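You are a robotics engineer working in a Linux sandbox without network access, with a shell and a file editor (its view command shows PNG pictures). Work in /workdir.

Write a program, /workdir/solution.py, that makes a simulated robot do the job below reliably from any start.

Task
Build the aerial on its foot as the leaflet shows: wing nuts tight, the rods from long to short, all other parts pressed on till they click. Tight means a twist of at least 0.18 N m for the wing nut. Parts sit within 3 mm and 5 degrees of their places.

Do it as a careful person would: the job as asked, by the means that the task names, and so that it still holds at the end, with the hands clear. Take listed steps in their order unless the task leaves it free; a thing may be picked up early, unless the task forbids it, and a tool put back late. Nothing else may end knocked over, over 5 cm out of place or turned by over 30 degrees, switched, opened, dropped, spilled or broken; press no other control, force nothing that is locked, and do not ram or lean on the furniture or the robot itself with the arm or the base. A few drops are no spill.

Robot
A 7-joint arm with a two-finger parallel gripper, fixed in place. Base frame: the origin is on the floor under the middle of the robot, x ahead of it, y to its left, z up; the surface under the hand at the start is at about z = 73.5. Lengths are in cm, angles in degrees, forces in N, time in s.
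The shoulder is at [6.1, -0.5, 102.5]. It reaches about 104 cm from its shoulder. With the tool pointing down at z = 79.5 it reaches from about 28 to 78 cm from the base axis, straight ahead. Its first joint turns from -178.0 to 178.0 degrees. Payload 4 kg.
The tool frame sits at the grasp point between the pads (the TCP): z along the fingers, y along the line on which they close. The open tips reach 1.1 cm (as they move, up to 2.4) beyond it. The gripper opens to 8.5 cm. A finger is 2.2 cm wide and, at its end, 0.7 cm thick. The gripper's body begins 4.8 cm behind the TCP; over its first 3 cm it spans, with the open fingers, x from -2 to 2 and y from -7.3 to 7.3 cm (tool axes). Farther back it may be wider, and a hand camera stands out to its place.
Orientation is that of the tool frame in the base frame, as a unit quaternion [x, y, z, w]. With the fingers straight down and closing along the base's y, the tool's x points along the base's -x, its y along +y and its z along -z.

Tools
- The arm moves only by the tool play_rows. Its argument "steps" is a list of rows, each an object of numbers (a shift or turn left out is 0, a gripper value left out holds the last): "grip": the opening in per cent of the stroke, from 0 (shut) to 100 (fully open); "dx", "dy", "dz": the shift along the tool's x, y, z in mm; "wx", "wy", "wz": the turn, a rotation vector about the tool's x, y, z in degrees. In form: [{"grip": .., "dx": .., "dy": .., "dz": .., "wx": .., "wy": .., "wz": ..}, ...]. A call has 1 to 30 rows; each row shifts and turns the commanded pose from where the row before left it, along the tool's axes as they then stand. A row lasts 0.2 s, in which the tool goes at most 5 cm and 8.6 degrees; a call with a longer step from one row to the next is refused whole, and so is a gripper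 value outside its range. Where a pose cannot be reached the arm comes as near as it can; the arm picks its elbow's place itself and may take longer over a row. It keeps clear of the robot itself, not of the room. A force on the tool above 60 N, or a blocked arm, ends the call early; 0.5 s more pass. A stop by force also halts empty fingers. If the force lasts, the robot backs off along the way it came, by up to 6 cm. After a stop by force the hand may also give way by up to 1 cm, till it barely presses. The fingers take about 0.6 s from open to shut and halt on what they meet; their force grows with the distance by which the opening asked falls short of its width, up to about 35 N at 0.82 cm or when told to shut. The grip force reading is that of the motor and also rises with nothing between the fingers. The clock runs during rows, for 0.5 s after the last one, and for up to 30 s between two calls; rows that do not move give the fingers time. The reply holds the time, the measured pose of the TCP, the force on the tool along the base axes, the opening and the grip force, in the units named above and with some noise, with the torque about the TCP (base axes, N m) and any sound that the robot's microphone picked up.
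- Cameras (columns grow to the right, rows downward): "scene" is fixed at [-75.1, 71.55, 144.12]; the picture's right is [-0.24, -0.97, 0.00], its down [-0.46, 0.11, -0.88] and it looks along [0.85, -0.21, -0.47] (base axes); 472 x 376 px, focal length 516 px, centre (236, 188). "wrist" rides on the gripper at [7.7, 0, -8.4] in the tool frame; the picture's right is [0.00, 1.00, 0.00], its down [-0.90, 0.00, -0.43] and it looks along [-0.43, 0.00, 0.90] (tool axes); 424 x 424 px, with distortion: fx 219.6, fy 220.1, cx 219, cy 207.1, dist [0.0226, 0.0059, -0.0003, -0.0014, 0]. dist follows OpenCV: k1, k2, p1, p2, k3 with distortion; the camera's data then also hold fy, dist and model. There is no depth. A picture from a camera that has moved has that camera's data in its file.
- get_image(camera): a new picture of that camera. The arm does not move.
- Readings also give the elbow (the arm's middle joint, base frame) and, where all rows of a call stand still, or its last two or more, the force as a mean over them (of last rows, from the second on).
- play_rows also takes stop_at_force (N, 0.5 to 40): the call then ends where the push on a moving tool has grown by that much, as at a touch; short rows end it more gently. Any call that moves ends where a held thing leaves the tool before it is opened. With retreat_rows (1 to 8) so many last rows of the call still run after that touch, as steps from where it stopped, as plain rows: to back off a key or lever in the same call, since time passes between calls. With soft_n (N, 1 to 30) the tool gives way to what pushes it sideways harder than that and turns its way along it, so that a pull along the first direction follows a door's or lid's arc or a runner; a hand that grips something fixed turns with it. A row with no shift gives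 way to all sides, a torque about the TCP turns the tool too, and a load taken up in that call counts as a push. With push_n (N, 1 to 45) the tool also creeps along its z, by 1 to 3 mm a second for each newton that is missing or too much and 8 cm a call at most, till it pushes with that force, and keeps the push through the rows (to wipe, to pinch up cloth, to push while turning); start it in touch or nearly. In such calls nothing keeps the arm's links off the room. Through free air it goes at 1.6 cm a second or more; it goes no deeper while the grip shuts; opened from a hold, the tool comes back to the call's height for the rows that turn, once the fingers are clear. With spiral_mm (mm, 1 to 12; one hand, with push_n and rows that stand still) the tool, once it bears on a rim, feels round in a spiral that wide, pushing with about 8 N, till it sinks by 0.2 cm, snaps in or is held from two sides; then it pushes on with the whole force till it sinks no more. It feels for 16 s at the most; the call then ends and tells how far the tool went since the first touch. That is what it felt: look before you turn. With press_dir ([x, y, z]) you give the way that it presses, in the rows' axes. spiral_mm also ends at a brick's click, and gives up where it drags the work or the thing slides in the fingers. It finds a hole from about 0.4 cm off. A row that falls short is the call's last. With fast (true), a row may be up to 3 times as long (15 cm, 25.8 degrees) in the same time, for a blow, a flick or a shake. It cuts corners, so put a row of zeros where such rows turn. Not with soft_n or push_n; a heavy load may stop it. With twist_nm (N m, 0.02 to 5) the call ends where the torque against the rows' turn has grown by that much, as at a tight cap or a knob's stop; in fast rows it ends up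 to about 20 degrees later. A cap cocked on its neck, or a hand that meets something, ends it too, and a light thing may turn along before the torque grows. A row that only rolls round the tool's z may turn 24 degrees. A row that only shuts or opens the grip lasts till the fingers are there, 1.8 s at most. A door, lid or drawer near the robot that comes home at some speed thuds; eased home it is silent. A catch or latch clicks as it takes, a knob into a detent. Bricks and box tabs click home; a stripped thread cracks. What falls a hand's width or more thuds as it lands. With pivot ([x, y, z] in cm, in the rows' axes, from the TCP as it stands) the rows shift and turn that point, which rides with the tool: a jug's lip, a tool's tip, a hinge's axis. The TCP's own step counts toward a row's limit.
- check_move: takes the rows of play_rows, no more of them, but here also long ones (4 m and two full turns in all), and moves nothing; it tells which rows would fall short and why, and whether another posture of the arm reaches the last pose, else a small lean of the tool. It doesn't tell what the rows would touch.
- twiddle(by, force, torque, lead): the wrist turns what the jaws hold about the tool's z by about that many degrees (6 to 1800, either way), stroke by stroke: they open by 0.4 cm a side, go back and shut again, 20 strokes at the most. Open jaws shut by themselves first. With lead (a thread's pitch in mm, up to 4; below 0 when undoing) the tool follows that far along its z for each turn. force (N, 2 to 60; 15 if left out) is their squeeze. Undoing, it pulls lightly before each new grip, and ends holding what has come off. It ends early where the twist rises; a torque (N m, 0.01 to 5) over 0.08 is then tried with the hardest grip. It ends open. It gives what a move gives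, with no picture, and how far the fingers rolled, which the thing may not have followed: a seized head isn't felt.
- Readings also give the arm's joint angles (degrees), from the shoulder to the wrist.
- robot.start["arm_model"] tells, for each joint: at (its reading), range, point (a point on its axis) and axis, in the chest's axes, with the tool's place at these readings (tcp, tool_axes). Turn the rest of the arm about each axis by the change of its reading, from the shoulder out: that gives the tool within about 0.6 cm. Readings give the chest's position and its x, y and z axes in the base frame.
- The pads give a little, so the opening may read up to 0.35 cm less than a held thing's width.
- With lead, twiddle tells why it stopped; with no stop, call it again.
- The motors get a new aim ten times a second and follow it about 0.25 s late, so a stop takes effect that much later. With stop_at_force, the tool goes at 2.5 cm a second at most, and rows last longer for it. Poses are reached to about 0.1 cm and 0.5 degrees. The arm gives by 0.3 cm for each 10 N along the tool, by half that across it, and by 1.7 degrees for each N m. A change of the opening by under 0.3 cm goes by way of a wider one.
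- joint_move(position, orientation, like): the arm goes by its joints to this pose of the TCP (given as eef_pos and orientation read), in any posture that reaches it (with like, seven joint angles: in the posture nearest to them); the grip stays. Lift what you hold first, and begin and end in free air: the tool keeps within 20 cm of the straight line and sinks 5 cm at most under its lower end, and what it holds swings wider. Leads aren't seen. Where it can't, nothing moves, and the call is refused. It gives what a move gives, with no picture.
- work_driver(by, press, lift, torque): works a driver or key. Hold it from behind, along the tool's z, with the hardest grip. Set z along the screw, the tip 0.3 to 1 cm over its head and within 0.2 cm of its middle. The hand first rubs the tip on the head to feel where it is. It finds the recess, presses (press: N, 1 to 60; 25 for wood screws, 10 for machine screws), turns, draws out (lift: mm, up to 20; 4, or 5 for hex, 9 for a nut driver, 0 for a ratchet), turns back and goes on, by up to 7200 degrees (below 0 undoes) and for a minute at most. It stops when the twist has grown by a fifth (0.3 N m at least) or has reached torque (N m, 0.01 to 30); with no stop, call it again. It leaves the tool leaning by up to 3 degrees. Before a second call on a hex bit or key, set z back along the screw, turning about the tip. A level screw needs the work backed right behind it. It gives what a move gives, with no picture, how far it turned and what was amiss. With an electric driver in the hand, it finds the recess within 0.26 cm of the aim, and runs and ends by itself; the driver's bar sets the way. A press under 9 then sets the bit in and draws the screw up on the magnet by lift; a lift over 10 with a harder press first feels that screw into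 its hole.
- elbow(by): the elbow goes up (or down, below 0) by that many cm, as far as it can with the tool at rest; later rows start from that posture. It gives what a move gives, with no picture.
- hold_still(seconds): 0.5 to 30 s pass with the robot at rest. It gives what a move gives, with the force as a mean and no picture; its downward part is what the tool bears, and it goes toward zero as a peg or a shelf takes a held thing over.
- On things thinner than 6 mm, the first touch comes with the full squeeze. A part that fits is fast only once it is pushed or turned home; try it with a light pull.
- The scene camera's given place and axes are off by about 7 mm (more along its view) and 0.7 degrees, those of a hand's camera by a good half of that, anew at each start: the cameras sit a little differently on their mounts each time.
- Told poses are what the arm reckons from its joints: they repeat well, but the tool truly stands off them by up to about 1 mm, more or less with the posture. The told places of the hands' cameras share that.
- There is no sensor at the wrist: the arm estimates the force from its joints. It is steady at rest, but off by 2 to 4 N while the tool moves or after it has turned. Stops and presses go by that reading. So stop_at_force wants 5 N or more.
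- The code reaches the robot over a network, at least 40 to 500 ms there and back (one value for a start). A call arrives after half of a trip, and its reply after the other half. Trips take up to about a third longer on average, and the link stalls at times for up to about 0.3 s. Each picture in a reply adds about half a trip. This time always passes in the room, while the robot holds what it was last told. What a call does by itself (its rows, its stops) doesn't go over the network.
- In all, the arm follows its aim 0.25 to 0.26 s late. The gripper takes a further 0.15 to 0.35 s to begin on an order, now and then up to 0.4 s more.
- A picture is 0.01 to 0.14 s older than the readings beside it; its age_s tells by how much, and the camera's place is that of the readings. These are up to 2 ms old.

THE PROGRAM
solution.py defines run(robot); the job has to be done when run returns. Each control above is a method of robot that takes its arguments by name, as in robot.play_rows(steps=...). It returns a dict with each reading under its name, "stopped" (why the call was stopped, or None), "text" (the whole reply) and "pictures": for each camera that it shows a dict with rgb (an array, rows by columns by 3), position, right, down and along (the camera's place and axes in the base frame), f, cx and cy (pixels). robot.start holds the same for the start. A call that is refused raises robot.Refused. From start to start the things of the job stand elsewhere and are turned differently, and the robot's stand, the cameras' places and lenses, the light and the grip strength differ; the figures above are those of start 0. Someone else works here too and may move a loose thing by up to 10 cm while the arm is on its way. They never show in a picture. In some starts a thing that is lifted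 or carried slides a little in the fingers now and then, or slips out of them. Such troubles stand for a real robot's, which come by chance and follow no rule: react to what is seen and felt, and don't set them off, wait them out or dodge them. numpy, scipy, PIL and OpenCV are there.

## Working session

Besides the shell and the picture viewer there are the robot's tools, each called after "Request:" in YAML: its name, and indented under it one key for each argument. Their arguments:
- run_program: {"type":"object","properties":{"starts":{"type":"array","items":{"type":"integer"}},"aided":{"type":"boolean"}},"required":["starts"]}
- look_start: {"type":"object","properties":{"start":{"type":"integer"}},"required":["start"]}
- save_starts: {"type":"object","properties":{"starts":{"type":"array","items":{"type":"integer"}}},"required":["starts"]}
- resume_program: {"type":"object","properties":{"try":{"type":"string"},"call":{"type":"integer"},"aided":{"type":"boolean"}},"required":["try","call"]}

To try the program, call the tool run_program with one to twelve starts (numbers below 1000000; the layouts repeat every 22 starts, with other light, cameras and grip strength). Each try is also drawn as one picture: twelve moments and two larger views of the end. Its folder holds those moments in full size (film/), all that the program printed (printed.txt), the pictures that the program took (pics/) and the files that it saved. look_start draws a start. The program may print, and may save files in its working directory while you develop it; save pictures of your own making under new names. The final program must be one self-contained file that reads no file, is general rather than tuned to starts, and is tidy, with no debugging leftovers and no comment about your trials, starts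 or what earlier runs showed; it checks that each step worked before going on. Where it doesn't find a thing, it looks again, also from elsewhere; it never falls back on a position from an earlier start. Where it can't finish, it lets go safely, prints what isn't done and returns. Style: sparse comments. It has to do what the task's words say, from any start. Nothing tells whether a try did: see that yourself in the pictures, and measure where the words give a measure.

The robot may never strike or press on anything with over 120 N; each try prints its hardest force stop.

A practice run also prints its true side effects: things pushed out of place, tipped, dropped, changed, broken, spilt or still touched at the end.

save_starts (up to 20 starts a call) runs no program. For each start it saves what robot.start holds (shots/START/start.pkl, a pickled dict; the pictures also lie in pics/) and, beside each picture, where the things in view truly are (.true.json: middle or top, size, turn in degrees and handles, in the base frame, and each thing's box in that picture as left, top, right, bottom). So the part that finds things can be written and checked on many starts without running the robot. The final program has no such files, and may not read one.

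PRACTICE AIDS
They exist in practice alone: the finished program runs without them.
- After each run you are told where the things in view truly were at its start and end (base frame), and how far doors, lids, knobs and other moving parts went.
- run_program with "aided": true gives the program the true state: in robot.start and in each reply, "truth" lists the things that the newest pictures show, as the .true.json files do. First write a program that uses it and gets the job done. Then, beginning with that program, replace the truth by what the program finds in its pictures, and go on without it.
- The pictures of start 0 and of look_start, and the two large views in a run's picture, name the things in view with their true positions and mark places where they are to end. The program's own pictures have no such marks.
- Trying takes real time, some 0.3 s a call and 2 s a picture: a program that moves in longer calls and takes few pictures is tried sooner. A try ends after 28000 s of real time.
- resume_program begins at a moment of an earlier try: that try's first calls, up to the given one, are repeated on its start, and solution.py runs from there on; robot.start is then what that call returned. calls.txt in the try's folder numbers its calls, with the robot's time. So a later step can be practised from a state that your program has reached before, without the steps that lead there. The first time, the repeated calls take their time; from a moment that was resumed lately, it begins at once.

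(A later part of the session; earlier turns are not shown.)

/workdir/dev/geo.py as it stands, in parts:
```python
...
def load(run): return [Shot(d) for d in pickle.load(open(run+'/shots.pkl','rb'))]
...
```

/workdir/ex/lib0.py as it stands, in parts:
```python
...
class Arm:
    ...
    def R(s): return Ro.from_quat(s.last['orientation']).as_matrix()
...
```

```bash
cd /workdir && cat src/d_parts.py dev/util.py dev/t6.py dev/t7.py
```

```text
# ---------------------------------------------------------------- parts

class Kind:
    """How one sort of part looks, may lie and can be held.

    cues: blobs, each with the point of the part that it marks. rests: the part's directions
    that may point up. grips: middle, closing axis and width; the first is used to mount it,
    with the fingertips at height tips. stroke: how far above its seat it first touches.
    """

    def __init__(self, name, shape, cues, rests, grips, tips, stroke, probe=None):
        self.name, self.shape, self.cues, self.rests = name, shape, cues, rests
        self.grips = [(np.array(middle, float), axis, width) for middle, axis, width in grips]
        self.tips, self.stroke, self.probe = tips, stroke, probe or shape


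def rod_kind(name, length):
    return Kind(name, rod_shape(length), [(BLACK, 1.4 * Z)], (Z, X, -Z), [(1.5 * Z, X, 1.8)],
                1.05, .85, probe=rod_shape(11, ends=0))


saddle = Kind('saddle', SADDLE, [(BLUE, .5 * Z)], (Z, unit(.2 * Y - Z), X), [(.4 * Z, X, 3.6)], .14, 4.3)
boom = Kind('boom', BOOM, [(RED, (19.6, 0, 1))], (Z, Y, -Y), [((-1.8, 0, .75), Y, 1.5)], .3, 2.)
plate = Kind('clamp plate', PLATE, [(HOLE, (0, 2.5, .9))], (Z,), [(.45 * Z, X, 2.2)], .17, 2.)
nut = Kind('wing nut', NUT, [(HOLE, Z), (STEEL, Z)], (Z,), [(1.1 * Z, X, 2.95), (.7 * Z, Y, 1.35)], .4, .6)
dipole = Kind('dipole', DIPOLE, [(PALE, 1.8 * Z)], (Z, -Z, X), [(1.7 * Z, X, 3.6)], 1.05, .85)
balun = Kind('balun', BALUN, [(GREEN, Z)], (Z, X, Y, -Z), [(Z, X, 1.9), (Z, Y, 2.9)], 1.15, .9)
cover = Kind('cover', COVER, [(ORANGE, .75 * Z)], (Z, X, Y), [(.75 * Z, X, 3.6), (.75 * Z, Y, 4.6)], .3, 1.1)
reflector = rod_kind('reflector', 25)
long_rod = rod_kind('long rod', 18)
medium_rod = rod_kind('medium rod', 15.5)
short_rod = rod_kind('short rod', 13)
RODS = reflector, long_rod, medium_rod, short_rod
FAMILIES = (saddle,), (cover,), (balun,), (boom,), RODS, (dipole,), (plate,), (nut,)

# The leaflet's steps: each part and its seat in the foot's frame, x towards the red cap.
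LEAFLET = [(saddle, (0, 0, 6.6)), (boom, (0, 0, 7.4)), (plate, (0, 0, 8.9)),
           (nut, (0, -2.5, 9.8)), (nut, (0, 2.5, 9.8)),
           (dipole, (-14.2, 0, 8.07)), (reflector, (-20, 0, 8.07)),
           (balun, (-14.2, 0, 9.67)), (cover, (-14.2, 0, 10.57)),
           (long_rod, (-8.8, 0, 8.07)), (long_rod, (-4.6, 0, 8.07)),
           (medium_rod, (4.6, 0, 8.07)), (medium_rod, (9, 0, 8.07)),
           (short_rod, (13.4, 0, 8.07)), (short_rod, (17.8, 0, 8.07))]


class Part:
    def __init__(self, kind, T):
        self.kind, self.pose = kind, T

    @property
    def boxes(self):
        return self.pose @ self.kind.shape.solids

    @property
    def middle(self):
        return apply(self.pose, self.kind.shape.middle)


# ---------------------------------------------------------------- bench

TABLE_HEIGHT, BOARD_THICKNESS = 73.5, 1.1
STAND = box((-25, -15, 0), (15, 15, 108))


def largest_patch(mask, points):
    mask = cv2.morphologyEx(mask.astype(np.uint8), cv2.MORPH_OPEN, np.ones((3, 3)))
    contours = cv2.findContours(mask, cv2.RETR_EXTERNAL, cv2.CHAIN_APPROX_SIMPLE)[0]
    contour = max(contours, key=cv2.contourArea, default=np.zeros((1, 1, 2), int))[:, 0]
    return points[contour[:, 1], contour[:, 0], :2].astype(np.float32)


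class Bench:
    """What is known of the board, the leaflet, the aerial and the loose parts."""

    def __init__(self):
        self.level = TABLE_HEIGHT + BOARD_THICKNESS
        self.foot = self.board = self.leaflet = None
        self.mounted, self.loose = [], []

    def map_board(self, shot):
        points, tone = shot.from_above(self.level, 62, .3)
        tone = blur(tone, .7)
        seen = shot.sees(points.reshape(-1, 3)).reshape(tone.shape[:2])
        beige = seen & (tone[..., 0] > -.7) & (abs(tone[..., 1]) < .1) & (abs(tone[..., 2]) < .06)
        flat = apply(inv(self.foot), points)
        (u, v), size, yaw = cv2.minAreaRect(largest_patch(beige, flat))
        if size[0] < size[1]:
            size, yaw = size[::-1], yaw + 90
        half = np.array(size) / 2
        frame = self.foot @ pose((u, v, 0), wrap(yaw, 180) * Z)
        self.board = frame @ box((*-half, -BOARD_THICKNESS), (*half, 0))

        flat = apply(inv(frame), points)
        paper = seen & (tone[..., 0] > -.2) & (tone[..., 1] > .04) & (abs(flat[..., 1] - half[1] - 11) < 10)
        rim = cv2.approxPolyDP(cv2.convexHull(largest_patch(paper & (abs(flat[..., 0]) < half[0]), flat)), 1, True)
        edges = [(a, b) for a, b in zip(rim[:, 0], np.roll(rim[:, 0], -1, 0)) if abs(b[0] - a[0]) > 25]
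        whole_side = half * (-1, 1) + (0, 3), half + (0, 3)
        a, b = min(edges, key=lambda e: e[0][1] + e[1][1], default=whole_side)
        foot = frame @ pose((*(a + b) / 2, 0), wrap(bearing(b - a), 180) * Z)
        self.leaflet = foot @ turn(-28 * X) @ box((-norm(b - a) / 2 - 1, 0, -1), (norm(b - a) / 2 + 1, 15, 30))

    def inside(self, points):
        """How far points lie inside the board's edges, along its length and its width."""
        return (1 - abs(apply(inv(self.board), points)[..., :2])) * norm(self.board[:3, :2], axis=0)

    def levels(self, point):
        inside = self.inside(point).min()
        options = ((0, inside > -2), (-BOARD_THICKNESS, inside < 2), (1, norm((point - self.foot[:3, 3])[:2]) < 7.5))
        return [self.level + z for z, possible in options if possible]

    def ground(self):
        table = self.board @ box((-2, -1.1, -5), (2, 4, -1))
        return np.array([self.board, table])

    def aerial(self, mounted=None):
        parts = self.mounted if mounted is None else mounted
        return self.foot @ joined([FOOT.solids, *[p.boxes for p in parts]])

    def things(self, but=None, mounted=None):
        others = [p.boxes for p in self.loose if p is not but]
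        return joined([[self.leaflet, STAND], self.aerial(mounted), *others])

    def spot(self, family, shots, but=None, near=None, radius=15):
        """Finds parts of a family that are not yet on record, the part but excepted."""
        seeds = [(norm(seed - shot.place[:3, 3]), seed, anchor, shot)
                 for shot in shots for cue, anchor in family[0].cues
                 for seed in blobs(shot, cue, self.level + 1)
                 if (self.inside(seed) > (-25, -14)).all() and apply(inv(self.board), seed)[1] > -1
                 and (near is None or norm(seed - near) < radius)]
        found = []
        for _, seed, anchor, shot in sorted(seeds, key=lambda s: s[0]):
            known = joined([self.things(but), *[p.boxes for p in found]])
            probes = shot.at_height(seed, self.level) + .35 * circle(4)
            if shot.sees(probes, [known]).all():
                part = self.identify(family, seed, anchor, shot, shots, [known])
                found += [part] if part else []
        return found

    def guesses(self, kind, seed, anchor, shot, blockers):
        """Rough poses of a part whose anchor shows at the seed, for each way it may lie."""
        span = norm(kind.probe.corners - anchor, axis=1).max()
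        inside = self.inside(seed)
        k = inside.argmin()
        outward = unit(self.board[:3, k]) * np.sign(apply(inv(self.board), seed)[k])
        leans = (0, 17, 34) if abs(inside[k]) < 2.5 and span < 5 else (0,)
        best = []
        for up, lean in itertools.product(kind.rests, leans):
            lying = turn(swing(up, Z) if up[2] > -1 else 180 * Y)
            half_turn = abs(up[2]) == 1 and not np.any(anchor[:2])
            tried = []
            for yaw in np.arange(0, 180 if half_turn else 360, np.clip(30 / span, 2, 12)):
                T = turn(lean * np.cross(Z, outward)) @ turn(yaw * Z) @ lying
                height = apply(T, anchor)[2] - apply(T, kind.probe.corners)[:, 2].min()
                place = shot.at_height(seed, np.mean(self.levels(seed)) + height)
                tried.append(slid(kind.probe, moved_to(T, place - apply(T, anchor)), shot, .6, blockers))
            best.append(max(tried, key=lambda t: t[0]))
        top = max(match for match, _ in best)
        return [T for match, T in best if match > max(.22, .7 * top)]

    def settle(self, shape, guess, shots, blockers):
        """The best fit near a guess: flat on the board or table unless it clearly leans."""
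        free = Fit(shape, guess, shots, FREE, blockers, (7, 5, 4, 3, 2, 2))
        fits = [(free.score - .04, free)]
        up = free.pose[2, :3]
        if abs(up).max() > np.cos(np.radians(12)):
            level = free.pose @ turn(swing(np.round(up), up))
            middle = apply(free.pose, shape.middle)
            level = pose(middle - apply(level, shape.middle)) @ level
            for z in self.levels(middle):
                drop = z - apply(level, shape.corners)[:, 2].min()
                place = shots[0].at_height(middle, middle[2] + drop)
                flat = Fit(shape, pose(place - middle) @ level, shots, FLAT, blockers, (3, 2, 2))
                fits.append((flat.score, flat))
        merit, fit = max(fits, key=lambda f: f[0])
        return merit + .03 * (up[2] > .7), fit

    def identify(self, family, seed, anchor, shot, shots, blockers):
        kind = family[0]
        others = [s for s in shots if s is not shot and s.sees(seed[None], blockers)[0]]
        views = [shot] + sorted(others, key=lambda s: norm(s.place[:3, 3] - seed))[:2]
        fits = [self.settle(kind.probe, T, views, blockers) for T in self.guesses(kind, seed, anchor, shot, blockers)]
        if not fits:
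            return None
        rough = max(fits, key=lambda f: f[0])[1]
        slack = FLAT if abs(rough.pose[2, :3]).max() > .99999 else FREE
        fits = [(k, Fit(k.shape, rough.pose, views, slack, blockers, (2, 2))) for k in family]
        kind, fit = max(fits, key=lambda f: f[1].evidence)
        part = Part(kind, fit.pose)
        part.fit = fit #DEV
        return part if fit.score > ACCEPT and sum(o.share for o in fit.lines) > .6 else None


ACCEPT = .35
import pickle,os,sys,time
os.environ['OMP_NUM_THREADS']='1';os.environ['OPENBLAS_NUM_THREADS']='1'
import glob
for f in sorted(glob.glob('/workdir/src/[a-y]_*.py')): exec(compile(open(f).read(),f,'exec'))
np.set_printoptions(precision=3,suppress=True,linewidth=170)
def loadshots(run,cam):
    out=[]
    for d in pickle.load(open('/workdir/runs/'+run+'/shots.pkl','rb')):
        if d['rgb'].shape[0]!=424: continue
        T=pose(d['p']); T[:3,:3]=d['R']
        s=Shot(d,cam,T@hand_boxes(d['width'])[:-3]); s.tag=d['tag']; s.truth=d['truth']; s.tool=T; s.width=d['width']; out.append(s)
    return out
def tile(ims,cols,out='/workdir/v/a.png'):
    ims=list(ims)
    while len(ims)%cols: ims.append(ims[0]*0)
    cv2.imwrite(out,np.vstack([np.hstack(ims[i:i+cols]) for i in range(0,len(ims),cols)]))
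def overlay(o,size=100,px=300,c=None,text='',more=()):
    s=o.shot; z=px/size
    if c is None: c=np.median(o.pixels,0) if len(o.pixels) else np.array([212,212])
    c=np.clip(np.round(c).astype(int)-size//2,0,424-size)
    im=cv2.resize((255*(s.rgb[c[1]:c[1]+size,c[0]:c[0]+size,::-1].clip(0,255)/255)**.7).astype(np.uint8),(px,px),interpolation=cv2.INTER_CUBIC)
    for q in (o,*more):
      for p,w in zip((q.pixels-c+.5)*z-.5,q.support): cv2.circle(im,tuple(int(v) for v in p.round()),1,(0,255,0) if w>.45 else (255,0,255),-1)
    cv2.putText(im,text or s.tag,(3,14),0,.45,(0,255,255),1)
    return im
SH={'aerial foot':FOOT,'boom saddle':SADDLE,'aerial boom':BOOM,'clamp plate':PLATE,'wing nut':NUT,'dipole loop':DIPOLE,'balun block':BALUN,'dipole cover':COVER,'reflector rod':rod_shape(25),'long director rod':rod_shape(18),'medium director rod':rod_shape(15.5),'short director rod':rod_shape(13)}
def tpose(t):
    T=pose(t['centre'][:2]+[t['foot_top_z'][0]],t['yaw']*Z)
    return T@pose(1.07*X) if t['name']=='aerial boom' else T
def brief(T): return np.r_[T[:3,3],bearing(T[:3,0]),angle(T[:3,2],Z)].round(2).tolist()
def autocal(cam,S):
    T=[tpose(t) for s in S for t in s.truth if t['name']=='aerial foot'][0]
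    cam.white=np.median(sample(S[0].rgb,S[0].project(apply(T,circle(40)*9))[None])[0],0)
    for rnd in range(2):
        fs=[Fit(FOOT,slid(FOOT,T,s,1.2)[1],[s],LEVEL) for s in S]
        T=calibrate(cam,T,[f.lines[0] for f in fs if f.score>.5])
    return T
NM={'saddle':'boom saddle','boom':'aerial boom','clamp plate':'clamp plate','wing nut':'wing nut','dipole':'dipole loop','balun':'balun block','cover':'dipole cover','reflector':'reflector rod','long rod':'long director rod','medium rod':'medium director rod','short rod':'short director rod'}
def judge(p,truth):
    c=[t for t in truth if t['name']==NM[p.kind.name]]
    if not c: return 99,0,0
    def ctr(t): return apply(p.pose,[-1.07*(p.kind is boom),0,t['size'][2]/2])
    t=min(c,key=lambda t:norm(ctr(t)-t['centre']))
    return round(float(norm(ctr(t)-t['centre'])),2),round(float(angle(p.pose[:3,2],Z))),t['tilt']
exec(open('/workdir/dev/util.py').read())
for run in sys.argv[1:]:
    cam=Camera(); S=loadshots(run,cam); b=Bench(); b.foot=autocal(cam,S); b.map_board(S[0])
    print(run,'board',2*norm(b.board[:3,:2],axis=0))
    truth=[t for s in S for t in s.truth]; t0=time.time(); good=[];bad=[]
    for fam in FAMILIES:
        P=b.spot(fam,S[1:]); b.loose+=[p for p in P if p.fit.score>.5]
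        for p in P:
            e,t,tt=judge(p,truth)
            (good if e<.9 else bad).append('%s %.2f'%(p.kind.name[:4],p.fit.score)+(' t%d/%d'%(t,tt) if abs(t-tt)>2 and e<.9 else ''))
    print('  %.1fs'%(time.time()-t0),len(good),', '.join(good),'\n    BAD',', '.join(bad))
exec(open('/workdir/dev/util.py').read())
run=sys.argv[1]
cam=Camera(); S=loadshots(run,cam); b=Bench(); b.foot=autocal(cam,S); b.map_board(S[0])
truth=[t for s in S for t in s.truth]; ims=[]
for fam in FAMILIES:
    P=b.spot(fam,S[1:]); b.loose+=[p for p in P if judge(p,truth)[0]<.6]
    for p in [p for p in P if p.fit.score>.55 and fam[0] not in (saddle,cover,balun,boom)][:9 if fam is RODS else 5]:
        ims.append(overlay(p.fit.lines[0],100,280,text='%s %.2f %d %.1f'%(p.kind.name,p.fit.score,len(p.fit.lines),p.middle[2])))
tile(ims,6)
```

```bash
cd /workdir; cat ex/lib0.py ex/lib1.py
```

```text
import numpy as np, cv2, pickle, time, os
from scipy.spatial.transform import Rotation as Ro

def Rz(a): return Ro.from_euler('z',a,degrees=True).as_matrix()
def Ry(a): return Ro.from_euler('y',a,degrees=True).as_matrix()
def Rx(a): return Ro.from_euler('x',a,degrees=True).as_matrix()
DOWN=np.diag([-1.,1,-1])
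def tool(yaw,pitch=0,roll=0):
    return Rz(yaw)@Ry(-pitch)@Rx(roll)@DOWN
class Arm:
    def __init__(s,robot):
        s.r=robot; s.last=robot.start; s.shots=[]
        w=robot.start.get('pictures',{}).get('wrist')
        s.cam=np.array([7.7,0,-8.5])
    @property
    def p(s): return np.array(s.last['eef_pos'],float)
    @property
    def R(s): return Ro.from_quat(s.last['orientation']).as_matrix()
    def call(s,name,**k):
        r=getattr(s.r,name)(**k)
        if 'eef_pos' in r: s.last=r
        return r
    def rows(s,p,R=None,grip=None,step=4.5,turn=8):
        p0,R0=s.p,s.R
        R=R0 if R is None else R
        w=Ro.from_matrix(R0.T@R).as_rotvec(degrees=True)
        d=np.array(p)-p0
        n=int(max(1,np.ceil(np.linalg.norm(d)/step),np.ceil(np.linalg.norm(w)/turn)))
        out=[]
        for i in range(n):
            Ri=R0@Ro.from_rotvec(w*i/n,degrees=True).as_matrix()
            t=Ri.T@d/n*10
            r=dict(dx=t[0],dy=t[1],dz=t[2],wx=w[0]/n,wy=w[1]/n,wz=w[2]/n)
            if grip is not None: r['grip']=grip
            out.append({k:float(v) for k,v in r.items()})
        return out
    def go(s,p,R=None,grip=None,step=4.5,turn=8,**k):
        rows=s.rows(p,R,grip,step,turn)
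        for i in range(0,len(rows),30):
            r=s.call('play_rows',steps=rows[i:i+30],**k)
            if r['stopped']: break
        return r
    def shot(s,tag,cam='wrist'):
        r=s.call('get_image',camera=cam)
        d=dict(r['pictures'][cam]); d['tag']=tag; d['p']=s.p; d['R']=s.R; d['truth']=r.get('truth'); d['width']=s.last['width']
        s.shots.append(d); return r
    def save(s): pickle.dump(s.shots,open('shots.pkl','wb'))
def brief(r):
    return {k:r.get(k) for k in ('time','eef_pos','contact_force','torque','width','gripper_force','stopped')}
def pose(p=(0,0,0),R=None):
    T=np.eye(4); T[:3,3]=p
    if R is not None: T[:3,:3]=R
    return T
class Kin:
    def __init__(s,start):
        m=start['arm_model']
        C=pose(start['chest position'],np.array(start['chest axes']).T)
        s.at=np.array(m['at']); s.lim=np.array(m['range'])
        s.pt=np.array(m['point'])@C[:3,:3].T+C[:3,3]; s.ax=np.array(m['axis'])@C[:3,:3].T
        s.ax/=np.linalg.norm(s.ax,axis=1)[:,None]
        s.T0=C@pose(m['tcp'],np.array(m['tool_axes']).T)
    def fk(s,q):
        T=np.eye(4); P=[];A=[]
        for p,a,d in zip(s.pt,s.ax,np.radians(q-s.at)):
            P.append(T[:3,:3]@p+T[:3,3]); A.append(T[:3,:3]@a)
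            R=cv2.Rodrigues(a*d)[0]; T=T@pose(p-R@p,R)
        return T@s.T0,np.array(P),np.array(A)
    def ik(s,T,q):
        q=np.array(q,float); free=[0,1,3,4,5,6]
        for _ in range(40):
            F,P,A=s.fk(q)
            e=np.r_[T[:3,3]-F[:3,3],30*cv2.Rodrigues(T[:3,:3]@F[:3,:3].T)[0].ravel()]
            if np.linalg.norm(e)<.02: return (q+180)%360-180
            J=np.vstack([np.cross(A,F[:3,3]-P).T,30*A.T])[:,free]
            d=np.degrees(J.T@np.linalg.solve(J@J.T+np.eye(6),e))
            q[free]+=d*min(1,25/np.abs(d).max()); q[3]=max(q[3],3)
        return None
    def posture(s,T):
        best=None
        az=np.degrees(np.arctan2(T[1,3],T[0,3]-6)); yaw=np.degrees(np.arctan2(-T[1,0],-T[0,0]))
        for j3 in (0,-12,12,-25,25,-40,40):
            q=s.ik(T,[az,40,j3,80,0,60,yaw-az+180])
            if q is None: continue
            m=np.minimum(q-s.lim[:,0],s.lim[:,1]-q).min()
            if m<6: continue
            c=abs(j3)+2*max(0,20-m)
            if best is None or c<best[0]: best=(c,q)
        return None if best is None else best[1]
def tip(w): return 2.4-(5.7-np.sqrt(5.7**2-(w/2-.6)**2))
class Arm2(Arm):
    def __init__(s,robot):
        super().__init__(robot); s.k=Kin(robot.start) if 'arm_model' in robot.start else Kin(pickle.load(open('/workdir/shots/0/start.pkl','rb')))
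    def jm(s,p,R):
        q=s.k.posture(pose(p,R))
        r=s.call('joint_move',position=[float(v) for v in p],orientation=Ro.from_matrix(R).as_quat().tolist(),like=q.tolist())
        return r
    def grip(s,w,n=1):
        return s.call('play_rows',steps=[dict(grip=float(w/8.5*100))]*n)
    def log(s,tag,r=None):
        r=r or s.last
        std=('time','eef_pos','orientation','contact_force','torque','width','gripper_force','joint angles','elbow','chest','joints allow','stopped')
        ex=[l for l in r['text'].split('\n') if not l.startswith(std)]
        print(tag,r['time'],r['eef_pos'],'F',r['contact_force'],'T',r['torque'],'w',r['width'],r['gripper_force'],(r['stopped'] or '').split('; the commanded')[0].replace('the force on the tool changed by as much as was asked','FORCE'),ex or '')
    def truth(s,name,cam='scene'):
        T=s.shot('t_'+name,cam)['truth']
        return [(t['centre'],t['yaw'],t['tilt'],{k:v for k,v in t.items() if k not in('name','centre','yaw','tilt','size','box')}) for t in T if t['name']==name]
    def pick(s,tag,c,yaw,w,ztip,op=2.0):
        R=tool(yaw)
        if s.p[2]<92: s.go([s.p[0],s.p[1],93])
        d=np.array([c[0]-6,c[1]]); hv=np.r_[[6,0]+d*min(1,63/np.linalg.norm(d)),93]
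        s.jm(hv,R)
        s.go([c[0],c[1],ztip+6],R,grip=float(min(100,(w+op)/.085)))
        s.go([c[0],c[1],ztip+6],R); s.shot(tag+'_pre')
        s.go([c[0],c[1],ztip+tip(w)],R,stop_at_force=8); s.log(tag+' down')
        s.grip(0); s.log(tag+' shut'); s.shot(tag+'_shut')
        s.go(s.p+[0,0,3],R); s.go(hv,R); s.log(tag+' up'); s.shot(tag+'_up')
```

View /workdir/start0/pics/000_scene.png

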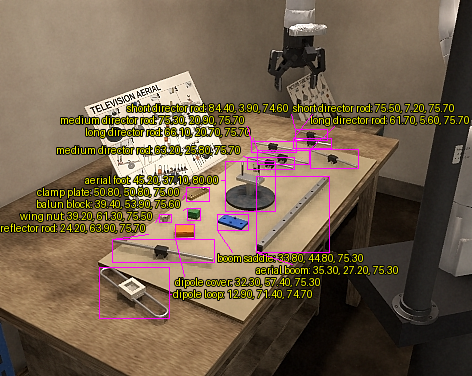

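View /workdir/start0/pics/000_wrist.png

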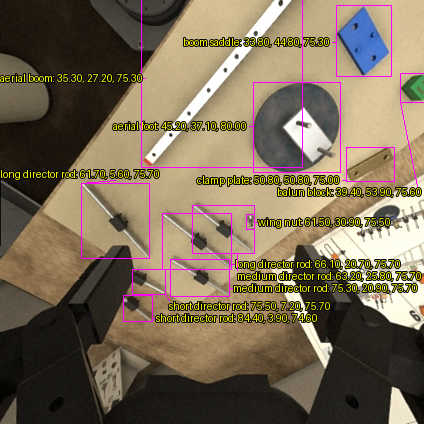

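```bash
cd /workdir && wc -l ex/*; cat ex/e7.py | head -120; cat tab.py; ls v runs/013_start0 runs/015_start8
```

```text
   27 ex/e1.py
   30 ex/e2.py
   35 ex/e3.py
   27 ex/e4.py
   24 ex/e5.py
   15 ex/e6.py
   63 ex/e7.py
   21 ex/e8.py
   38 ex/e9.py
   49 ex/lib0.py
   67 ex/lib1.py
  396 total

def hole(a,P):
    a.call('hold_still',seconds=.5)
    d=a.shot('hole')['pictures']['wrist']
    K=np.array([[d['f'],0,d['cx']],[0,d['fy'],d['cy']],[0,0,1]])
    T=pose(d['position'],np.array([d['right'],d['down'],d['along']]).T)@pose([.293,.163,.401],Ro.from_rotvec([.115,.196,.3],degrees=True).as_matrix())
    g=np.arange(-30,31)*.02; X,Y=np.meshgrid(g,g); Q=np.stack([P[0]+X,P[1]+Y,0*X+83.52],-1).reshape(-1,3)
    Q=(Q-T[:3,3])@T[:3,:3]
    uv=cv2.projectPoints(Q,np.zeros(3),np.zeros(3),K,np.array(d['dist']))[0].reshape(61,61,2).astype(np.float32)
    im=cv2.remap(d['rgb'][...,2].astype(np.float32),uv[...,0],uv[...,1],cv2.INTER_LINEAR)
    t=(np.hypot(X,Y)>.3).astype(np.float32)[12:-12,12:-12]
    m=cv2.matchTemplate(im,t,cv2.TM_CCOEFF_NORMED); j,i=np.unravel_index(m.argmax(),m.shape)
    print('hole off',(i-12)*.02,(j-12)*.02,m.max())
    return P+[(i-12)*.02,(j-12)*.02,0]
def run(robot):
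    a=Arm2(robot)
    Z=np.array([0,0,1.])
    def yaw(): return round(np.degrees(np.arctan2(-a.R[1,0],-a.R[0,0])),1)
    def nut(): 
        T=a.shot('n')['truth']; return [(t['name'][:6],t['yaw'],t['tilt'],t['foot_top_z'][0]) for t in T if t['centre'][2]>79 and t['name'] in('wing nut','aerial foot','clamp plate')]
    def tr(name,high=True,cam='scene'):
        T=a.shot('t',cam)['truth']; return [t for t in T if t['name'] in name and (t['centre'][2]>79)==high]
    def show(names,cam='wrist'): print('   ',[(t['name'][:9],t['centre'],t['yaw'],t['tilt']) for t in tr(names,True,cam)])
    try:
        F=np.array([45.16,37.11,74.6]); u=Rz(-44.6)@[1,0,0]; v=Rz(-44.6)@[0,1,0]
        a.go(a.p+3*Z); P=F-2.5*v; R=tool(-153); R=tool(27)
        a.jm(P+Z*16,R); a.go([P[0],P[1],87.45],R,step=.5,stop_at_force=8,grip=3.7/.085); a.log('at'); print(a.last['joint angles'])
        for i in range(10):
            w=a.grip(2.5)['width']
            r=a.call('play_rows',steps=[dict(wz=22.5,dz=.0625)]*8,twist_nm=.7); a.log('turn %d %s %s'%(i,w,yaw()))
            if r['stopped'] or r['width']<2.8: break
            if i==1: print(r['joint angles'])
            a.grip(3.6)
            r=a.call('play_rows',steps=[dict(wz=-22.5)]*8)
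            if i==1: print(r['joint angles'])
        a.grip(3.6); N=nut(); print(N)
        y=[n[1] for n in N if n[0]=='wing n'][0]; y=(y+200)%180-200
        p=np.r_[P[:2],a.p[2]]; a.go(p+2*Z); a.jm(p+2*Z,tool(y)); a.go(p,tool(y),step=.5); a.grip(0); a.log('hub %s'%yaw())
        for i in range(22):
            r=a.call('play_rows',steps=[dict(wz=3.)]*2+[{}]); a.log('more %s Tz %s'%(yaw(),r['torque'][2]))
            N=nut(); print(N[:3])
            if abs(N[0][1]+45)>5 or 'crack' in r['text']: break
        for k in range(3): r=a.call('hold_still',seconds=.5); print('hold',r['torque'])
        a.grip(3.6)
        for k in range(3): r=a.call('hold_still',seconds=.5); print('open',r['torque'])
        print(nut())
        a.go(a.p+6*Z); show(('aerial boom','aerial foot'))
        for name,w,zt,s,seat in (('dipole loop',3.6,1.0,-14.2,8.0),('reflector rod',1.8,1.05,-20,8.0),('balun block',1.9,1.25,-14.2,9.4),('dipole cover',3.6,.3,-14.2,10.5),('long director rod',1.8,1.05,-8.8,8.0)):
            t=tr((name,),False)[0]
            a.pick(name[:4]+name[-3:],t['centre'],(t['yaw']+90+220)%180-220,w,t['foot_top_z'][0]+zt)
            b=tr(('aerial boom',))[0]; y=b['yaw']; u=Rz(y)@[1,0,0]
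            P=np.r_[b['centre'][:2],74.6]+u*(s+1.07); R=tool(y-90); h=zt+tip(w)
            if 'rod' in name or 'loop' in name:
                a.jm(P+Z*19,R); a.go(P+Z*(seat+1.6+h)-Rz(y)@[0,4,0]+u*3,R); P=hole(a,P); Pd=P if 'loop' in name else Pd
            else: P=Pd
            if not ('rod' in name or 'loop' in name): a.jm(P+Z*19,R)
            a.go(P+Z*(seat+1.6+h),R); a.go(P+Z*(seat+1.6+h),R); a.shot(name+'_over'); show((name,'aerial boom'))
            a.go(P+Z*(seat-.7+h),R,step=.1,stop_at_force=6); a.log('in %.2f'%(74.6+seat+h)); a.shot(name+'_in'); show((name,'aerial boom','aerial foot'))
            for f in (6,10,15,22):
                r=a.call('play_rows',steps=[{}]*8,push_n=f); a.log('push %d'%f); show((name,'aerial boom','aerial foot'))
                if 'click' in r['text'] or a.p[2]<74.6+seat+h-.6: break
            a.go(a.p+.1*Z); a.grip(w+1.5); a.go(P+Z*15,R); a.shot(name+'_on'); show((name,'aerial boom','aerial foot'))
    finally: a.save()
import json,pickle,numpy as np
from scipy.spatial.transform import Rotation as Ro
ab={'aerial foot':'F','boom saddle':'Sa','aerial boom':'B','clamp plate':'P','wing nut':'N','reflector rod':'R','dipole loop':'D','balun block':'Ba','dipole cover':'C','long director rod':'L','medium director rod':'M','short director rod':'S'}
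sizes={}
for i in list(range(24))+[44,45]:
    d=pickle.load(open(f'shots/{i}/start.pkl','rb'))
    t=json.load(open(f'shots/{i}/pics/000_scene.true.json'))['things']
    w=d['pictures']['wrist']; R=Ro.from_quat(d['orientation']).as_matrix()
    print(i,d['eef_pos'],'chest',d['chest position'],'cam',np.round(R.T@(w['position']-d['eef_pos']),1),np.round(R.T@w['along'],2),w['f'],w['rgb'].shape, np.round(w['dist'][:2],2))
    print('    ',' '.join(f"{ab.get(x['name'],x['name'])}({x['centre'][0]:.0f},{x['centre'][1]:.0f},{x['foot_top_z'][0]-t[0]['foot_top_z'][0] if k else x['foot_top_z'][0]:.1f},{x['yaw']:.0f}{',t%d'%x['tilt'] if x['tilt'] else ''})".replace(',0.0,',',') for k,x in enumerate(t)))
    for x in t: sizes.setdefault(x['name'],set()).add(tuple(x['size']))
print(sizes)
runs/013_start0:
calls.txt
film
film.png
pics
printed.txt
shots.pkl
solution.py

runs/015_start8:
calls.txt
film
film.png
pics
printed.txt
shots.pkl
solution.py

v:
a.png
b.png
leaf0.png
leaf1.png
leaf2.png
s0.png
scene0.png
scene1.png
wrist0.png
wrist1.png
```

```bash
cd /workdir && cat > dev/lay.py <<'E'
import json,pickle,numpy as np
ab={'aerial foot':'F','boom saddle':'Sa','aerial boom':'B','clamp plate':'P','wing nut':'N','reflector rod':'R','dipole loop':'D','balun block':'Ba','dipole cover':'C','long director rod':'L','medium director rod':'M','short director rod':'S'}
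for i in range(22):
    T=[]
    for c in('scene','wrist'):
        for x in json.load(open(f'/workdir/shots/{i}/pics/000_{c}.true.json'))['things']:
            if not any(x['centre']==y['centre'] for y in T): T.append(x)
    f=[x for x in T if x['name']=='aerial foot'][0]; a=np.radians(f['yaw']); R=np.array([[np.cos(a),np.sin(a)],[-np.sin(a),np.cos(a)]])
    s=''
    for x in T:
        if x is f: continue
        u,v=R@(np.array(x['centre'][:2])-f['centre'][:2]); y=(x['yaw']-f['yaw']+90)%180-90
        s+=f" {ab.get(x['name'],x['name'])}{u:.0f},{v:.0f},{y:.0f}"+('t%d'%x['tilt'] if x['tilt'] else '')
    print(i,'F%.0f,%.0f,%.0f'%(*f['centre'][:2],f['yaw']),s)
E
python3 dev/lay.py; python3 - <<'E'
import pickle
d=pickle.load(open('/workdir/shots/0/start.pkl','rb'))
print(d.keys()); print(d['arm_model']); print(d['pictures']['wrist'].keys())
E
```

```text
0 F45,37,-45  Sa-14,-3,0 B-0,-14,0 P-6,14,79 N-21,13,-43 N16,7,58 R-34,4,13 D-47,1,-13 Ba-16,8,8 C-23,5,34 L34,-11,-15 L26,3,0 M21,5,3 M33,10,6 S43,0,7 S51,4,-9
1 F43,33,-45  Sa-14,-2,0 B-0,-14,0 P14,-2,0 N27,15,-32 R-16,12,-88 D-35,7,3 Ba0,-22,68 C-46,-4,41t11 L37,6,2 L26,3,0 M22,2,-5 M34,3,0 S45,-2,21 S30,-3,0 beige work board-0,-4,0
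2 F46,30,-45  Sa-17,5,78 B-0,-14,0 P13,-3,0 N-25,13,-81 N17,9,10 R-40,10,-1 D-33,-0,0 Ba-10,12,31 C-47,-4,-77 L37,-3,0 L26,3,0 M23,-3,0 M34,3,0 S46,-6,39 S30,-3,0
3 F54,30,-45  Sa-14,-2,0 B-0,-14,0 P14,-2,0 N-21,-10,-89 N18,13,-15 R-38,11,1 D-33,0,0 Ba-28,11,-21 C-39,-7,43 L42,-8,31 L26,16,17t13 M23,-3,0 M34,3,0 S48,7,79 S11,-20,-88
4 F57,26,-45  Sa-14,-3,0 B-0,-14,0 P13,-3,0 N5,14,5 N17,8,52 R-40,4,7 D-33,-0,0 Ba-8,-22,-16 C-47,3,-11 L37,-3,0 L28,16,8t13 M23,-3,0 M34,3,0 S49,5,3 S30,-3,0
5 F50,33,-45  Sa-14,-2,0 B-0,-14,0 P15,13,75 N-3,-21,-56 N29,11,-86 R-40,0,0 D-33,0,0 Ba-21,-1,-25 C-22,5,35 L37,-3,0 L48,9,18 M23,-3,0 M34,3,0 S41,3,0 S30,-3,0
6 F43,40,-45  Sa-14,-2,0 B-0,-14,0 P1,13,-70 N-22,-10,-51 N13,14,51 R-46,0,20 D-33,-9,0 Ba-27,12,60 C-16,8,79 L37,-3,0 L26,3,0 M23,-3,0 M34,3,0 S41,3,0 S50,3,50
7 F57,33,-45  Sa-14,-3,0 B-0,-14,0 P15,6,6 N-23,12,-75 N-12,14,83 R-40,0,0 D-49,4,6 Ba-13,5,56 C-35,2,-85 L44,-11,67t13 L26,3,0 M21,3,0 M34,3,0 S45,8,34 S30,-3,0
8 F52,37,-44  Sa-20,8,33 B-0,-14,0 P14,-3,0 N19,10,-80 N14,13,85 R-45,-7,-18 D-32,6,0 Ba-37,-2,-35 C-6,13,83 L45,-12,82t86 L26,3,0 M23,-3,0 M34,3,0 S52,5,87 S30,-3,0
9 F46,37,-45  Sa-13,-3,0 B0,-14,0 P3,12,76 N12,14,6 R-43,-1,-6 D-37,-1,-4 Ba-22,-2,38 C-27,10,34 L25,9,88 L48,2,-19 M23,-3,0 M25,13,-87 S41,3,0 S30,-3,0 beige work board0,-3,0
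10 F46,37,-45  Sa-13,-3,0 B0,-14,0 P14,-2,0 N-9,12,-69 N11,-21,57 R-48,0,27 D-37,10,3 Ba-15,14,12 C-20,11,-82 L45,-8,85 L26,3,0 M23,-3,0 M34,3,0 S47,7,44 S30,-3,0
11 F54,37,-45  Sa-14,-2,0 B-0,-14,0 P32,-15,-14 N-26,12,3 N17,6,33 R-36,4,-15 D-45,-8,-2t1 Ba-44,8,80t36 C-16,8,16 L37,-3,0 L26,3,0 M23,-3,0 M34,3,0 S48,5,57 S30,-3,0
12 F54,22,-45  Sa-14,-2,0 B-0,-14,0 P14,-2,0 N3,-21,-18 N46,-2,57 R-42,0,3 D-34,-5,-6 Ba-47,-5,-54 C-18,12,25 L37,-3,0 L26,3,0 M23,-3,0 M26,14,88 S42,12,69 S30,-3,0
13 F50,33,-45  Sa-31,13,-2 B2,-22,0 P12,-4,-6 N-26,11,76 N8,14,16 R-40,0,0 D-48,-5,-16 Ba-26,-5,0 C-20,10,73 L48,-9,-36t174 L26,3,0 M23,-3,0 M34,3,0 S48,9,30 S30,-3,0
14 F50,33,-45  Sa-7,12,89 B-0,-14,0 P11,7,-1 N-12,-21,57 N19,13,26 R-38,11,-1 D-33,0,0 Ba-45,5,57 C-47,-3,74 L37,-3,0 L26,3,0 M23,-3,0 M34,3,0 S49,-2,-65 S30,-3,0
15 F54,30,-45  Sa-14,-2,0 B-0,-14,0 P14,-2,0 N-11,10,87 N20,9,-17 R-42,5,11 D-35,3,-4 Ba-6,11,89 C-23,5,85 L40,-11,60 L28,14,3 M23,-3,0 M49,-2,-78 S46,8,-51 S30,-3,0
16 F54,30,-45  Sa-14,-2,0 B-0,-14,0 P4,-21,80 N16,5,33 N6,13,-54 R-41,-5,15 D-33,0,0 Ba-14,14,64 C-23,5,44 L37,-3,0 L26,3,0 M23,-3,0 M49,4,-24 S34,7,0 S30,-3,0
17 F49,3,-90  Sa-14,-2,0 B-0,-14,0 P14,7,84 N14,12,34 N33,-12,39 R-43,5,25 D-33,3,-4 Ba-12,-18,14 C-25,12,-86 L37,-3,0 L26,3,0 M23,-3,0 M34,3,0 S41,3,0 S50,4,-37
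18 F49,3,-90  Sa-14,-2,0 B-0,-14,0 P14,-3,0 N-22,15,-4 N14,10,-11 R-40,5,7 D-33,0,0 Ba-6,12,29 C-15,12,81 L37,-3,0 L8,15,89 M23,-3,0 M33,-0,8 S49,-1,88 S50,6,69
19 F32,44,-45  Sa-15,7,33 B-0,-14,0 P36,11,-88 N-22,-8,9 N-17,14,80 R-46,8,6 D-30,14,-3 Ba-15,-20,-70 C-23,7,57 L37,-3,0 L26,3,0 M23,-3,0 M45,10,-10 S48,-1,-83 S30,-3,0
20 F39,36,-44  Sa-14,-2,0 B-0,-14,0 P15,7,21 N-27,4,-5 N21,12,44 R-48,1,-48 D-19,13,88 Ba-3,13,-21 C-33,5,-58 L37,-3,0 L26,3,0 M23,-3,0 M34,3,0 S47,-10,32t180 S49,4,49
21 F50,26,-45  Sa-24,10,26 B-0,-14,0 P14,-2,0 N-9,13,-74 N-14,9,-85 R-33,-8,-10 D-45,-2,8t2 Ba-30,12,-57 C-13,-21,81 L47,9,16 L26,3,0 M23,-3,0 M42,-11,-50 S36,7,-4 S30,-3,0
dict_keys(['stopped', 'text', 'time', 'eef_pos', 'orientation', 'contact_force', 'torque', 'width', 'gripper_force', 'joint angles', 'elbow', 'chest position', 'chest axes', 'pictures', 'arm_model'])
{'at': [14.76, 27.23, -24.98, 73.37, 11.26, 81.78, 141.13], 'range': [[-175.0, 175.0], [-126.0, 126.0], [-175.0, 175.0], [2.0, 145.0], [-175.0, 175.0], [-117.0, 117.0], [-175.0, 175.0]], 'point': [[6.0, 0.0, -12.84], [6.14, -0.52, 0.0], [15.61, 1.32, 18.71], [24.54, 4.27, 37.54], [40.21, 17.72, 34.68], [48.36, 24.32, 33.17], [48.35, 24.33, 16.42]], 'axis': [[0.0, 0.0, 1.0], [-0.2549, 0.967, 0.0], [-0.4425, -0.1166, -0.8892], [-0.5941, 0.7808, 0.1933], [-0.7703, -0.6215, 0.1429], [-0.628, 0.7783, -0.0001], [-0.0002, -0.0001, 1.0]], 'slides': [False, False, False, False, False, False, False], 'tcp': [48.36, 24.33, 2.22], 'tool_axes': [[-1.0, -0.0006, -0.0002], [-0.0006, 1.0, 0.0001], [0.0002, 0.0001, -1.0]]}
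dict_keys(['position', 'right', 'down', 'along', 'f', 'cx', 'cy', 'fy', 'dist', 'model', 'age_s', 'rgb'])
```

```bash
cd /workdir && grep -h -i -E "heard|left the" runs/*/printed.txt | cut -c1-330 | sed -n '1,3p;8,12p'; grep -h "the commanded" runs/*/printed.txt runs/*/calls.txt | cut -c1-600 | head -3; sed -n 1,12p runs/013_start0/calls.txt | cut -c1-200; grep -E "^(in|push)" runs/013_start0/printed.txt | cut -c1-200; cat ex/e9.py | cut -c1-220 | head -24
```

```text
STOP stopped in row 2: the held thing left the tool; the commanded pose is now the measured one
boom up 72.4 [34.6, 27.92, 78.79] F [1.6, 1.6, -0.5] T [-0.29, -0.13, -0.13] w 0.0 28.0 stopped in row 2: the held thing left the tool; the commanded pose is now the measured one ['stopped in row 2: the held thing left the tool; the commanded pose is now the measured one']
turn 2 -98.2 190.9 [43.19, 35.32, 87.23] F [0.4, -2.8, -0.5] T [-0.09, 0.08, 0.01] w 2.56 0.5 stopped in row 5: the held thing left the tool 
in 78.29 77.5 [34.85, 58.51, 79.89] F [-0.4, 0.0, 1.6] T [-0.1, -0.08, 0.15] w 1.92 39.4 stopped in row 19: FORCE ['heard: snap']
in 77.27 113.8 [34.98, 58.6, 79.72] F [-0.2, 0.9, 1.3] T [-0.05, -0.03, 0.15] w 3.6 39.7 stopped in row 9: FORCE ['heard: snap']
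push 6 94.4 [32.62, 63.91, 79.94] F [-0.5, 0.1, 5.3] T [-0.42, -0.05, 0.04] w 1.91 42.8  ['mean force: [-0.13, 0.24, 2.89]', 'heard: snap']
in 77.27 142.7 [32.78, 64.0, 79.7] F [1.2, 1.8, 2.4] T [-0.14, -0.05, 0.0] w 3.59 43.0 stopped in row 11: FORCE ['heard: snap']
in 78.29 91.6 [19.93, 62.12, 79.97] F [0.1, 0.8, 0.5] T [-0.14, 0.04, -0.04] w 1.91 30.9 stopped in row 19: FORCE ['heard: snap']
STOP stopped in row 8: the force on the tool changed by as much as was asked; the commanded pose now lies on the row's line, as far along as the tool got
touch 75.68 14.4 [21.99, 49.96, 75.76] F [-1.0, 0.1, -0.6] T [0.07, -0.01, 0.09] w 8.53 0.1 stopped in row 8: the force on the tool changed by as much as was asked; the commanded pose now lies on the row's line, as far along as the tool got ["stopped in row 8: the force on the tool changed by as much as was asked; the commanded pose now lies on the row's line, as far along as the tool got"]
STOP stopped in row 11: the force on the tool changed by as much as was asked; the commanded pose now lies on the row's line, as far along as the tool got
1 9.2 s joint_move
2 10.4 s play_rows
3 11.3 s play_rows
4 11.4 s get_image
5 12.3 s play_rows
6 14.4 s play_rows
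7 15.3 s play_rows
8 16.3 s play_rows
9 16.4 s get_image
10 17.4 s play_rows
11 20.2 s play_rows
12 21.0 s play_rows
in 85.87 547.6 [36.53, 48.14, 85.97] F [-2.1, 1.0, -0.1] T [0.03, -0.4, 0.1] w 3.6 34.6 stopped in row 19: FORCE ['heard: snap']
push 6 550.2 [36.54, 48.14, 85.96] F [-2.8, -0.1, 5.6] T [0.02, -0.28, 0.06] w 3.6 35.0  ['mean force: [-3.25, 0.4, 5.04]']
push 10 552.6 [36.55, 48.15, 85.96] F [-3.2, -0.2, 7.1] T [-0.2, -0.2, 0.07] w 3.6 35.4  ['mean force: [-3.8, -1.16, 9.0]']
push 15 555.0 [36.56, 48.16, 85.96] F [-5.3, -2.3, 14.4] T [-0.06, -0.19, -0.19] w 3.6 35.3  ['mean force: [-5.24, -2.13, 13.7]']
push 22 557.4 [36.56, 48.34, 85.79] F [-8.0, -2.7, 21.4] T [-0.15, -0.14, -0.38] w 3.6 34.5  ['mean force: [-7.17, -2.49, 20.23]']
in 86.04 586.3 [33.06, 52.76, 86.17] F [3.7, 0.9, 3.0] T [0.07, 0.41, 0.1] w 1.81 34.6 stopped in row 17: FORCE 
push 6 589.0 [33.06, 52.8, 86.06] F [2.9, 2.9, 5.8] T [0.09, 0.29, 0.04] w 1.81 35.0  ['mean force: [3.51, 2.79, 5.0]', 'heard: snap']
push 10 591.4 [33.05, 52.8, 86.05] F [2.0, 1.8, 9.0] T [0.15, 0.18, 0.06] w 1.81 34.8  ['mean force: [2.29, 1.72, 9.06]']
push 15 593.8 [32.93, 52.92, 85.77] F [0.2, 2.8, 14.1] T [-0.2, -0.04, 0.06] w 1.81 34.7  ['mean force: [0.91, 1.94, 13.02]']
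push 22 596.2 [32.66, 53.21, 84.66] F [-2.2, 5.0, 17.4] T [-0.16, 0.23, -0.12] w 1.88 34.2  ['mean force: [-2.09, 5.18, 16.57]']
in 87.64 620.4 [36.62, 48.05, 86.95] F [0.8, 2.8, 1.3] T [-0.53, 0.01, 0.23] w 0.69 31.1  
push 6 623.0 [36.66, 48.09, 85.89] F [0.8, 0.6, 1.3] T [-0.37, 0.25, 0.06] w 0.69 30.9  ['mean force: [1.05, 1.04, 1.15]']
in 87.67 649.4 [36.58, 48.1, 87.06] F [1.6, -2.0, 3.8] T [0.2, 0.22, 0.02] w 3.6 34.3  
push 6 652.0 [36.59, 48.11, 86.69] F [2.2, -1.9, 3.7] T [0.17, 0.22, 0.05] w 3.6 35.2  ['mean force: [1.95, -1.71, 3.96]']
in 86.04 678.3 [35.09, 46.15, 87.56] F [0.7, -0.7, 1.9] T [0.06, 0.22, -0.05] w 1.81 35.0 stopped in row 6: FORCE 
push 6 680.9 [35.08, 46.15, 87.55] F [0.1, 0.0, 4.0] T [0.03, 0.09, -0.08] w 1.81 34.7  ['mean force: [-0.02, -1.6, 5.3]']
push 10 683.3 [35.08, 46.16, 87.51] F [-0.4, -0.5, 9.5] T [-0.17, 0.06, 0.02] w 1.81 34.7  ['mean force: [-0.78, -1.05, 9.19]']
push 15 685.7 [35.15, 46.29, 87.46] F [-2.5, 1.2, 14.5] T [-0.46, -0.25, -0.01] w 1.81 35.1  ['mean force: [-1.79, -0.93, 14.0]']
push 22 688.1 [35.35, 46.78, 87.12] F [-0.9, 5.3, 21.9] T [-0.59, -0.79, 0.14] w 1.81 34.7  ['mean force: [-1.36, 4.59, 18.39]']
def run(robot):
    a=Arm2(robot); Z=np.array([0,0,1.])
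    try:
        t=robot.start['truth'][0]; F=np.array(t['centre'][:2]+[74.6]); y=t['yaw']
        def view(tag,c,yaw,pitch=0,jm=False):
            R=tool(yaw,pitch); p=c-R@a.cam
            if jm: a.jm(p,R)
            else: a.go(p,R)
            return a.shot(tag)
        T=view('high',F+48*Z,y-90,-15,True)['truth']
        for k in (-100,0,100):
            view('cal%d'%k,F+26*Z-Rz(y-90+k)@[8,0,0],y-90+k,0,True)
        rods=[t for t in T+robot.start['truth'] if 'director' in t['name']]
        t=max(rods,key=lambda t:t['tilt']-abs(np.hypot(*t['centre'][:2])-76)/10); print(t)
        c=np.array(t['centre']); az=np.degrees(np.arctan2(c[1],c[0]-6))
        y0=az+180+(t['yaw']-az+90)%180-90
        for k in (-90,-45,0,45,90):
            if k==-90: a.jm(np.r_[c[:2]*.85,92],tool(y0+k))
            view('rod%d'%k,c+13*Z-Rz(y0+k)@[7,0,0],y0+k)
            if k==0:
                view('rodtop',c+13*Z,y0+k,-15); view('rodlow',c+9*Z-Rz(y0+k)@[11,0,0],y0+k,20)
        a.go(np.r_[c[:2]*.85,92])
        def tr(name): return [t for t in a.shot('t')['truth']+T if t['name']==name][0]
        for name,w,zt,seat in (('balun block',1.9,1.3,1.3),('dipole cover',3.6,.4,2.4)):
```

```bash
cd /workdir && grep -B3 -A2 "boom up 72.4" runs/*/printed.txt | cut -c1-220; python3 - <<'E'
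import pickle
d=pickle.load(open('/workdir/runs/015_start9/shots.pkl','rb'))[0]
print({k:v for k,v in d.items() if k not in('rgb','truth','R')}); print(d['truth'][:2])
E
free -m; df -h /workdir | tail -1; du -sh runs
```

```text
runs/006_start0/printed.txt-boom down 70.0 [34.64, 27.85, 78.39] F [1.6, -1.3, -0.4] T [0.13, 0.04, 0.1] w 3.49 0.0 stopped in row 1: the force on the tool changed by as much as was asked; the commanded pose now lies on 
runs/006_start0/printed.txt-boom shut 71.4 [34.66, 27.82, 78.46] F [3.9, -1.0, 2.2] T [-0.1, 0.22, -0.04] w 0.0 25.1  ['mean force: [2.8, -1.04, 1.28]']
runs/006_start0/printed.txt-STOP stopped in row 2: the held thing left the tool; the commanded pose is now the measured one
runs/006_start0/printed.txt:boom up 72.4 [34.6, 27.92, 78.79] F [1.6, 1.6, -0.5] T [-0.29, -0.13, -0.13] w 0.0 28.0 stopped in row 2: the held thing left the tool; the commanded pose is now the measured one ['stopped in 
runs/006_start0/printed.txt-over 77.3 [43.76, 38.47, 86.24] F [-0.7, 0.3, -1.9] T [-0.3, -0.16, -0.1] w 0.0 28.0  
runs/006_start0/printed.txt-STOP stopped in row 14: the force on the tool changed by as much as was asked; the commanded pose now lies on the row's line, as far along as the tool got
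{'position': array([ 46.42,  36.62, 122.58]), 'right': array([ 0.7092, -0.705 , -0.    ]), 'down': array([-0.6934, -0.6975,  0.1811]), 'along': array([-0.1277, -0.1285, -0.9835]), 'f': 219.6, 'cx': 219.0, 'cy': 207.1, 'fy': 220.1, 'dist': array([ 0.0226,  0.0059, -0.0003, -0.0014,  0.    ]), 'model': 'radial', 'age_s': 0.105, 'tag': 'high', 'p': array([ 42.68,  32.9 , 112.35]), 'width': 8.5}
[{'name': 'aerial foot', 'centre': [46.4, 36.6, 80.0], 'size': [13.4, 13.4, 10.9], 'yaw': -45.0, 'tilt': 0, 'foot_top_z': [74.6, 85.5]}, {'name': 'boom saddle', 'centre': [35.1, 44.3, 75.3], 'size': [3.6, 7.0, 1.5], 'yaw': -45.0, 'tilt': 0, 'foot_top_z': [74.6, 76.1]}]
               total        used        free      shared  buff/cache   available
Mem:            3984         279        3770          13         118        3705
Swap:              0           0           0
/dev/vda        252G  1.9G   80G   3% /
383M	runs
```

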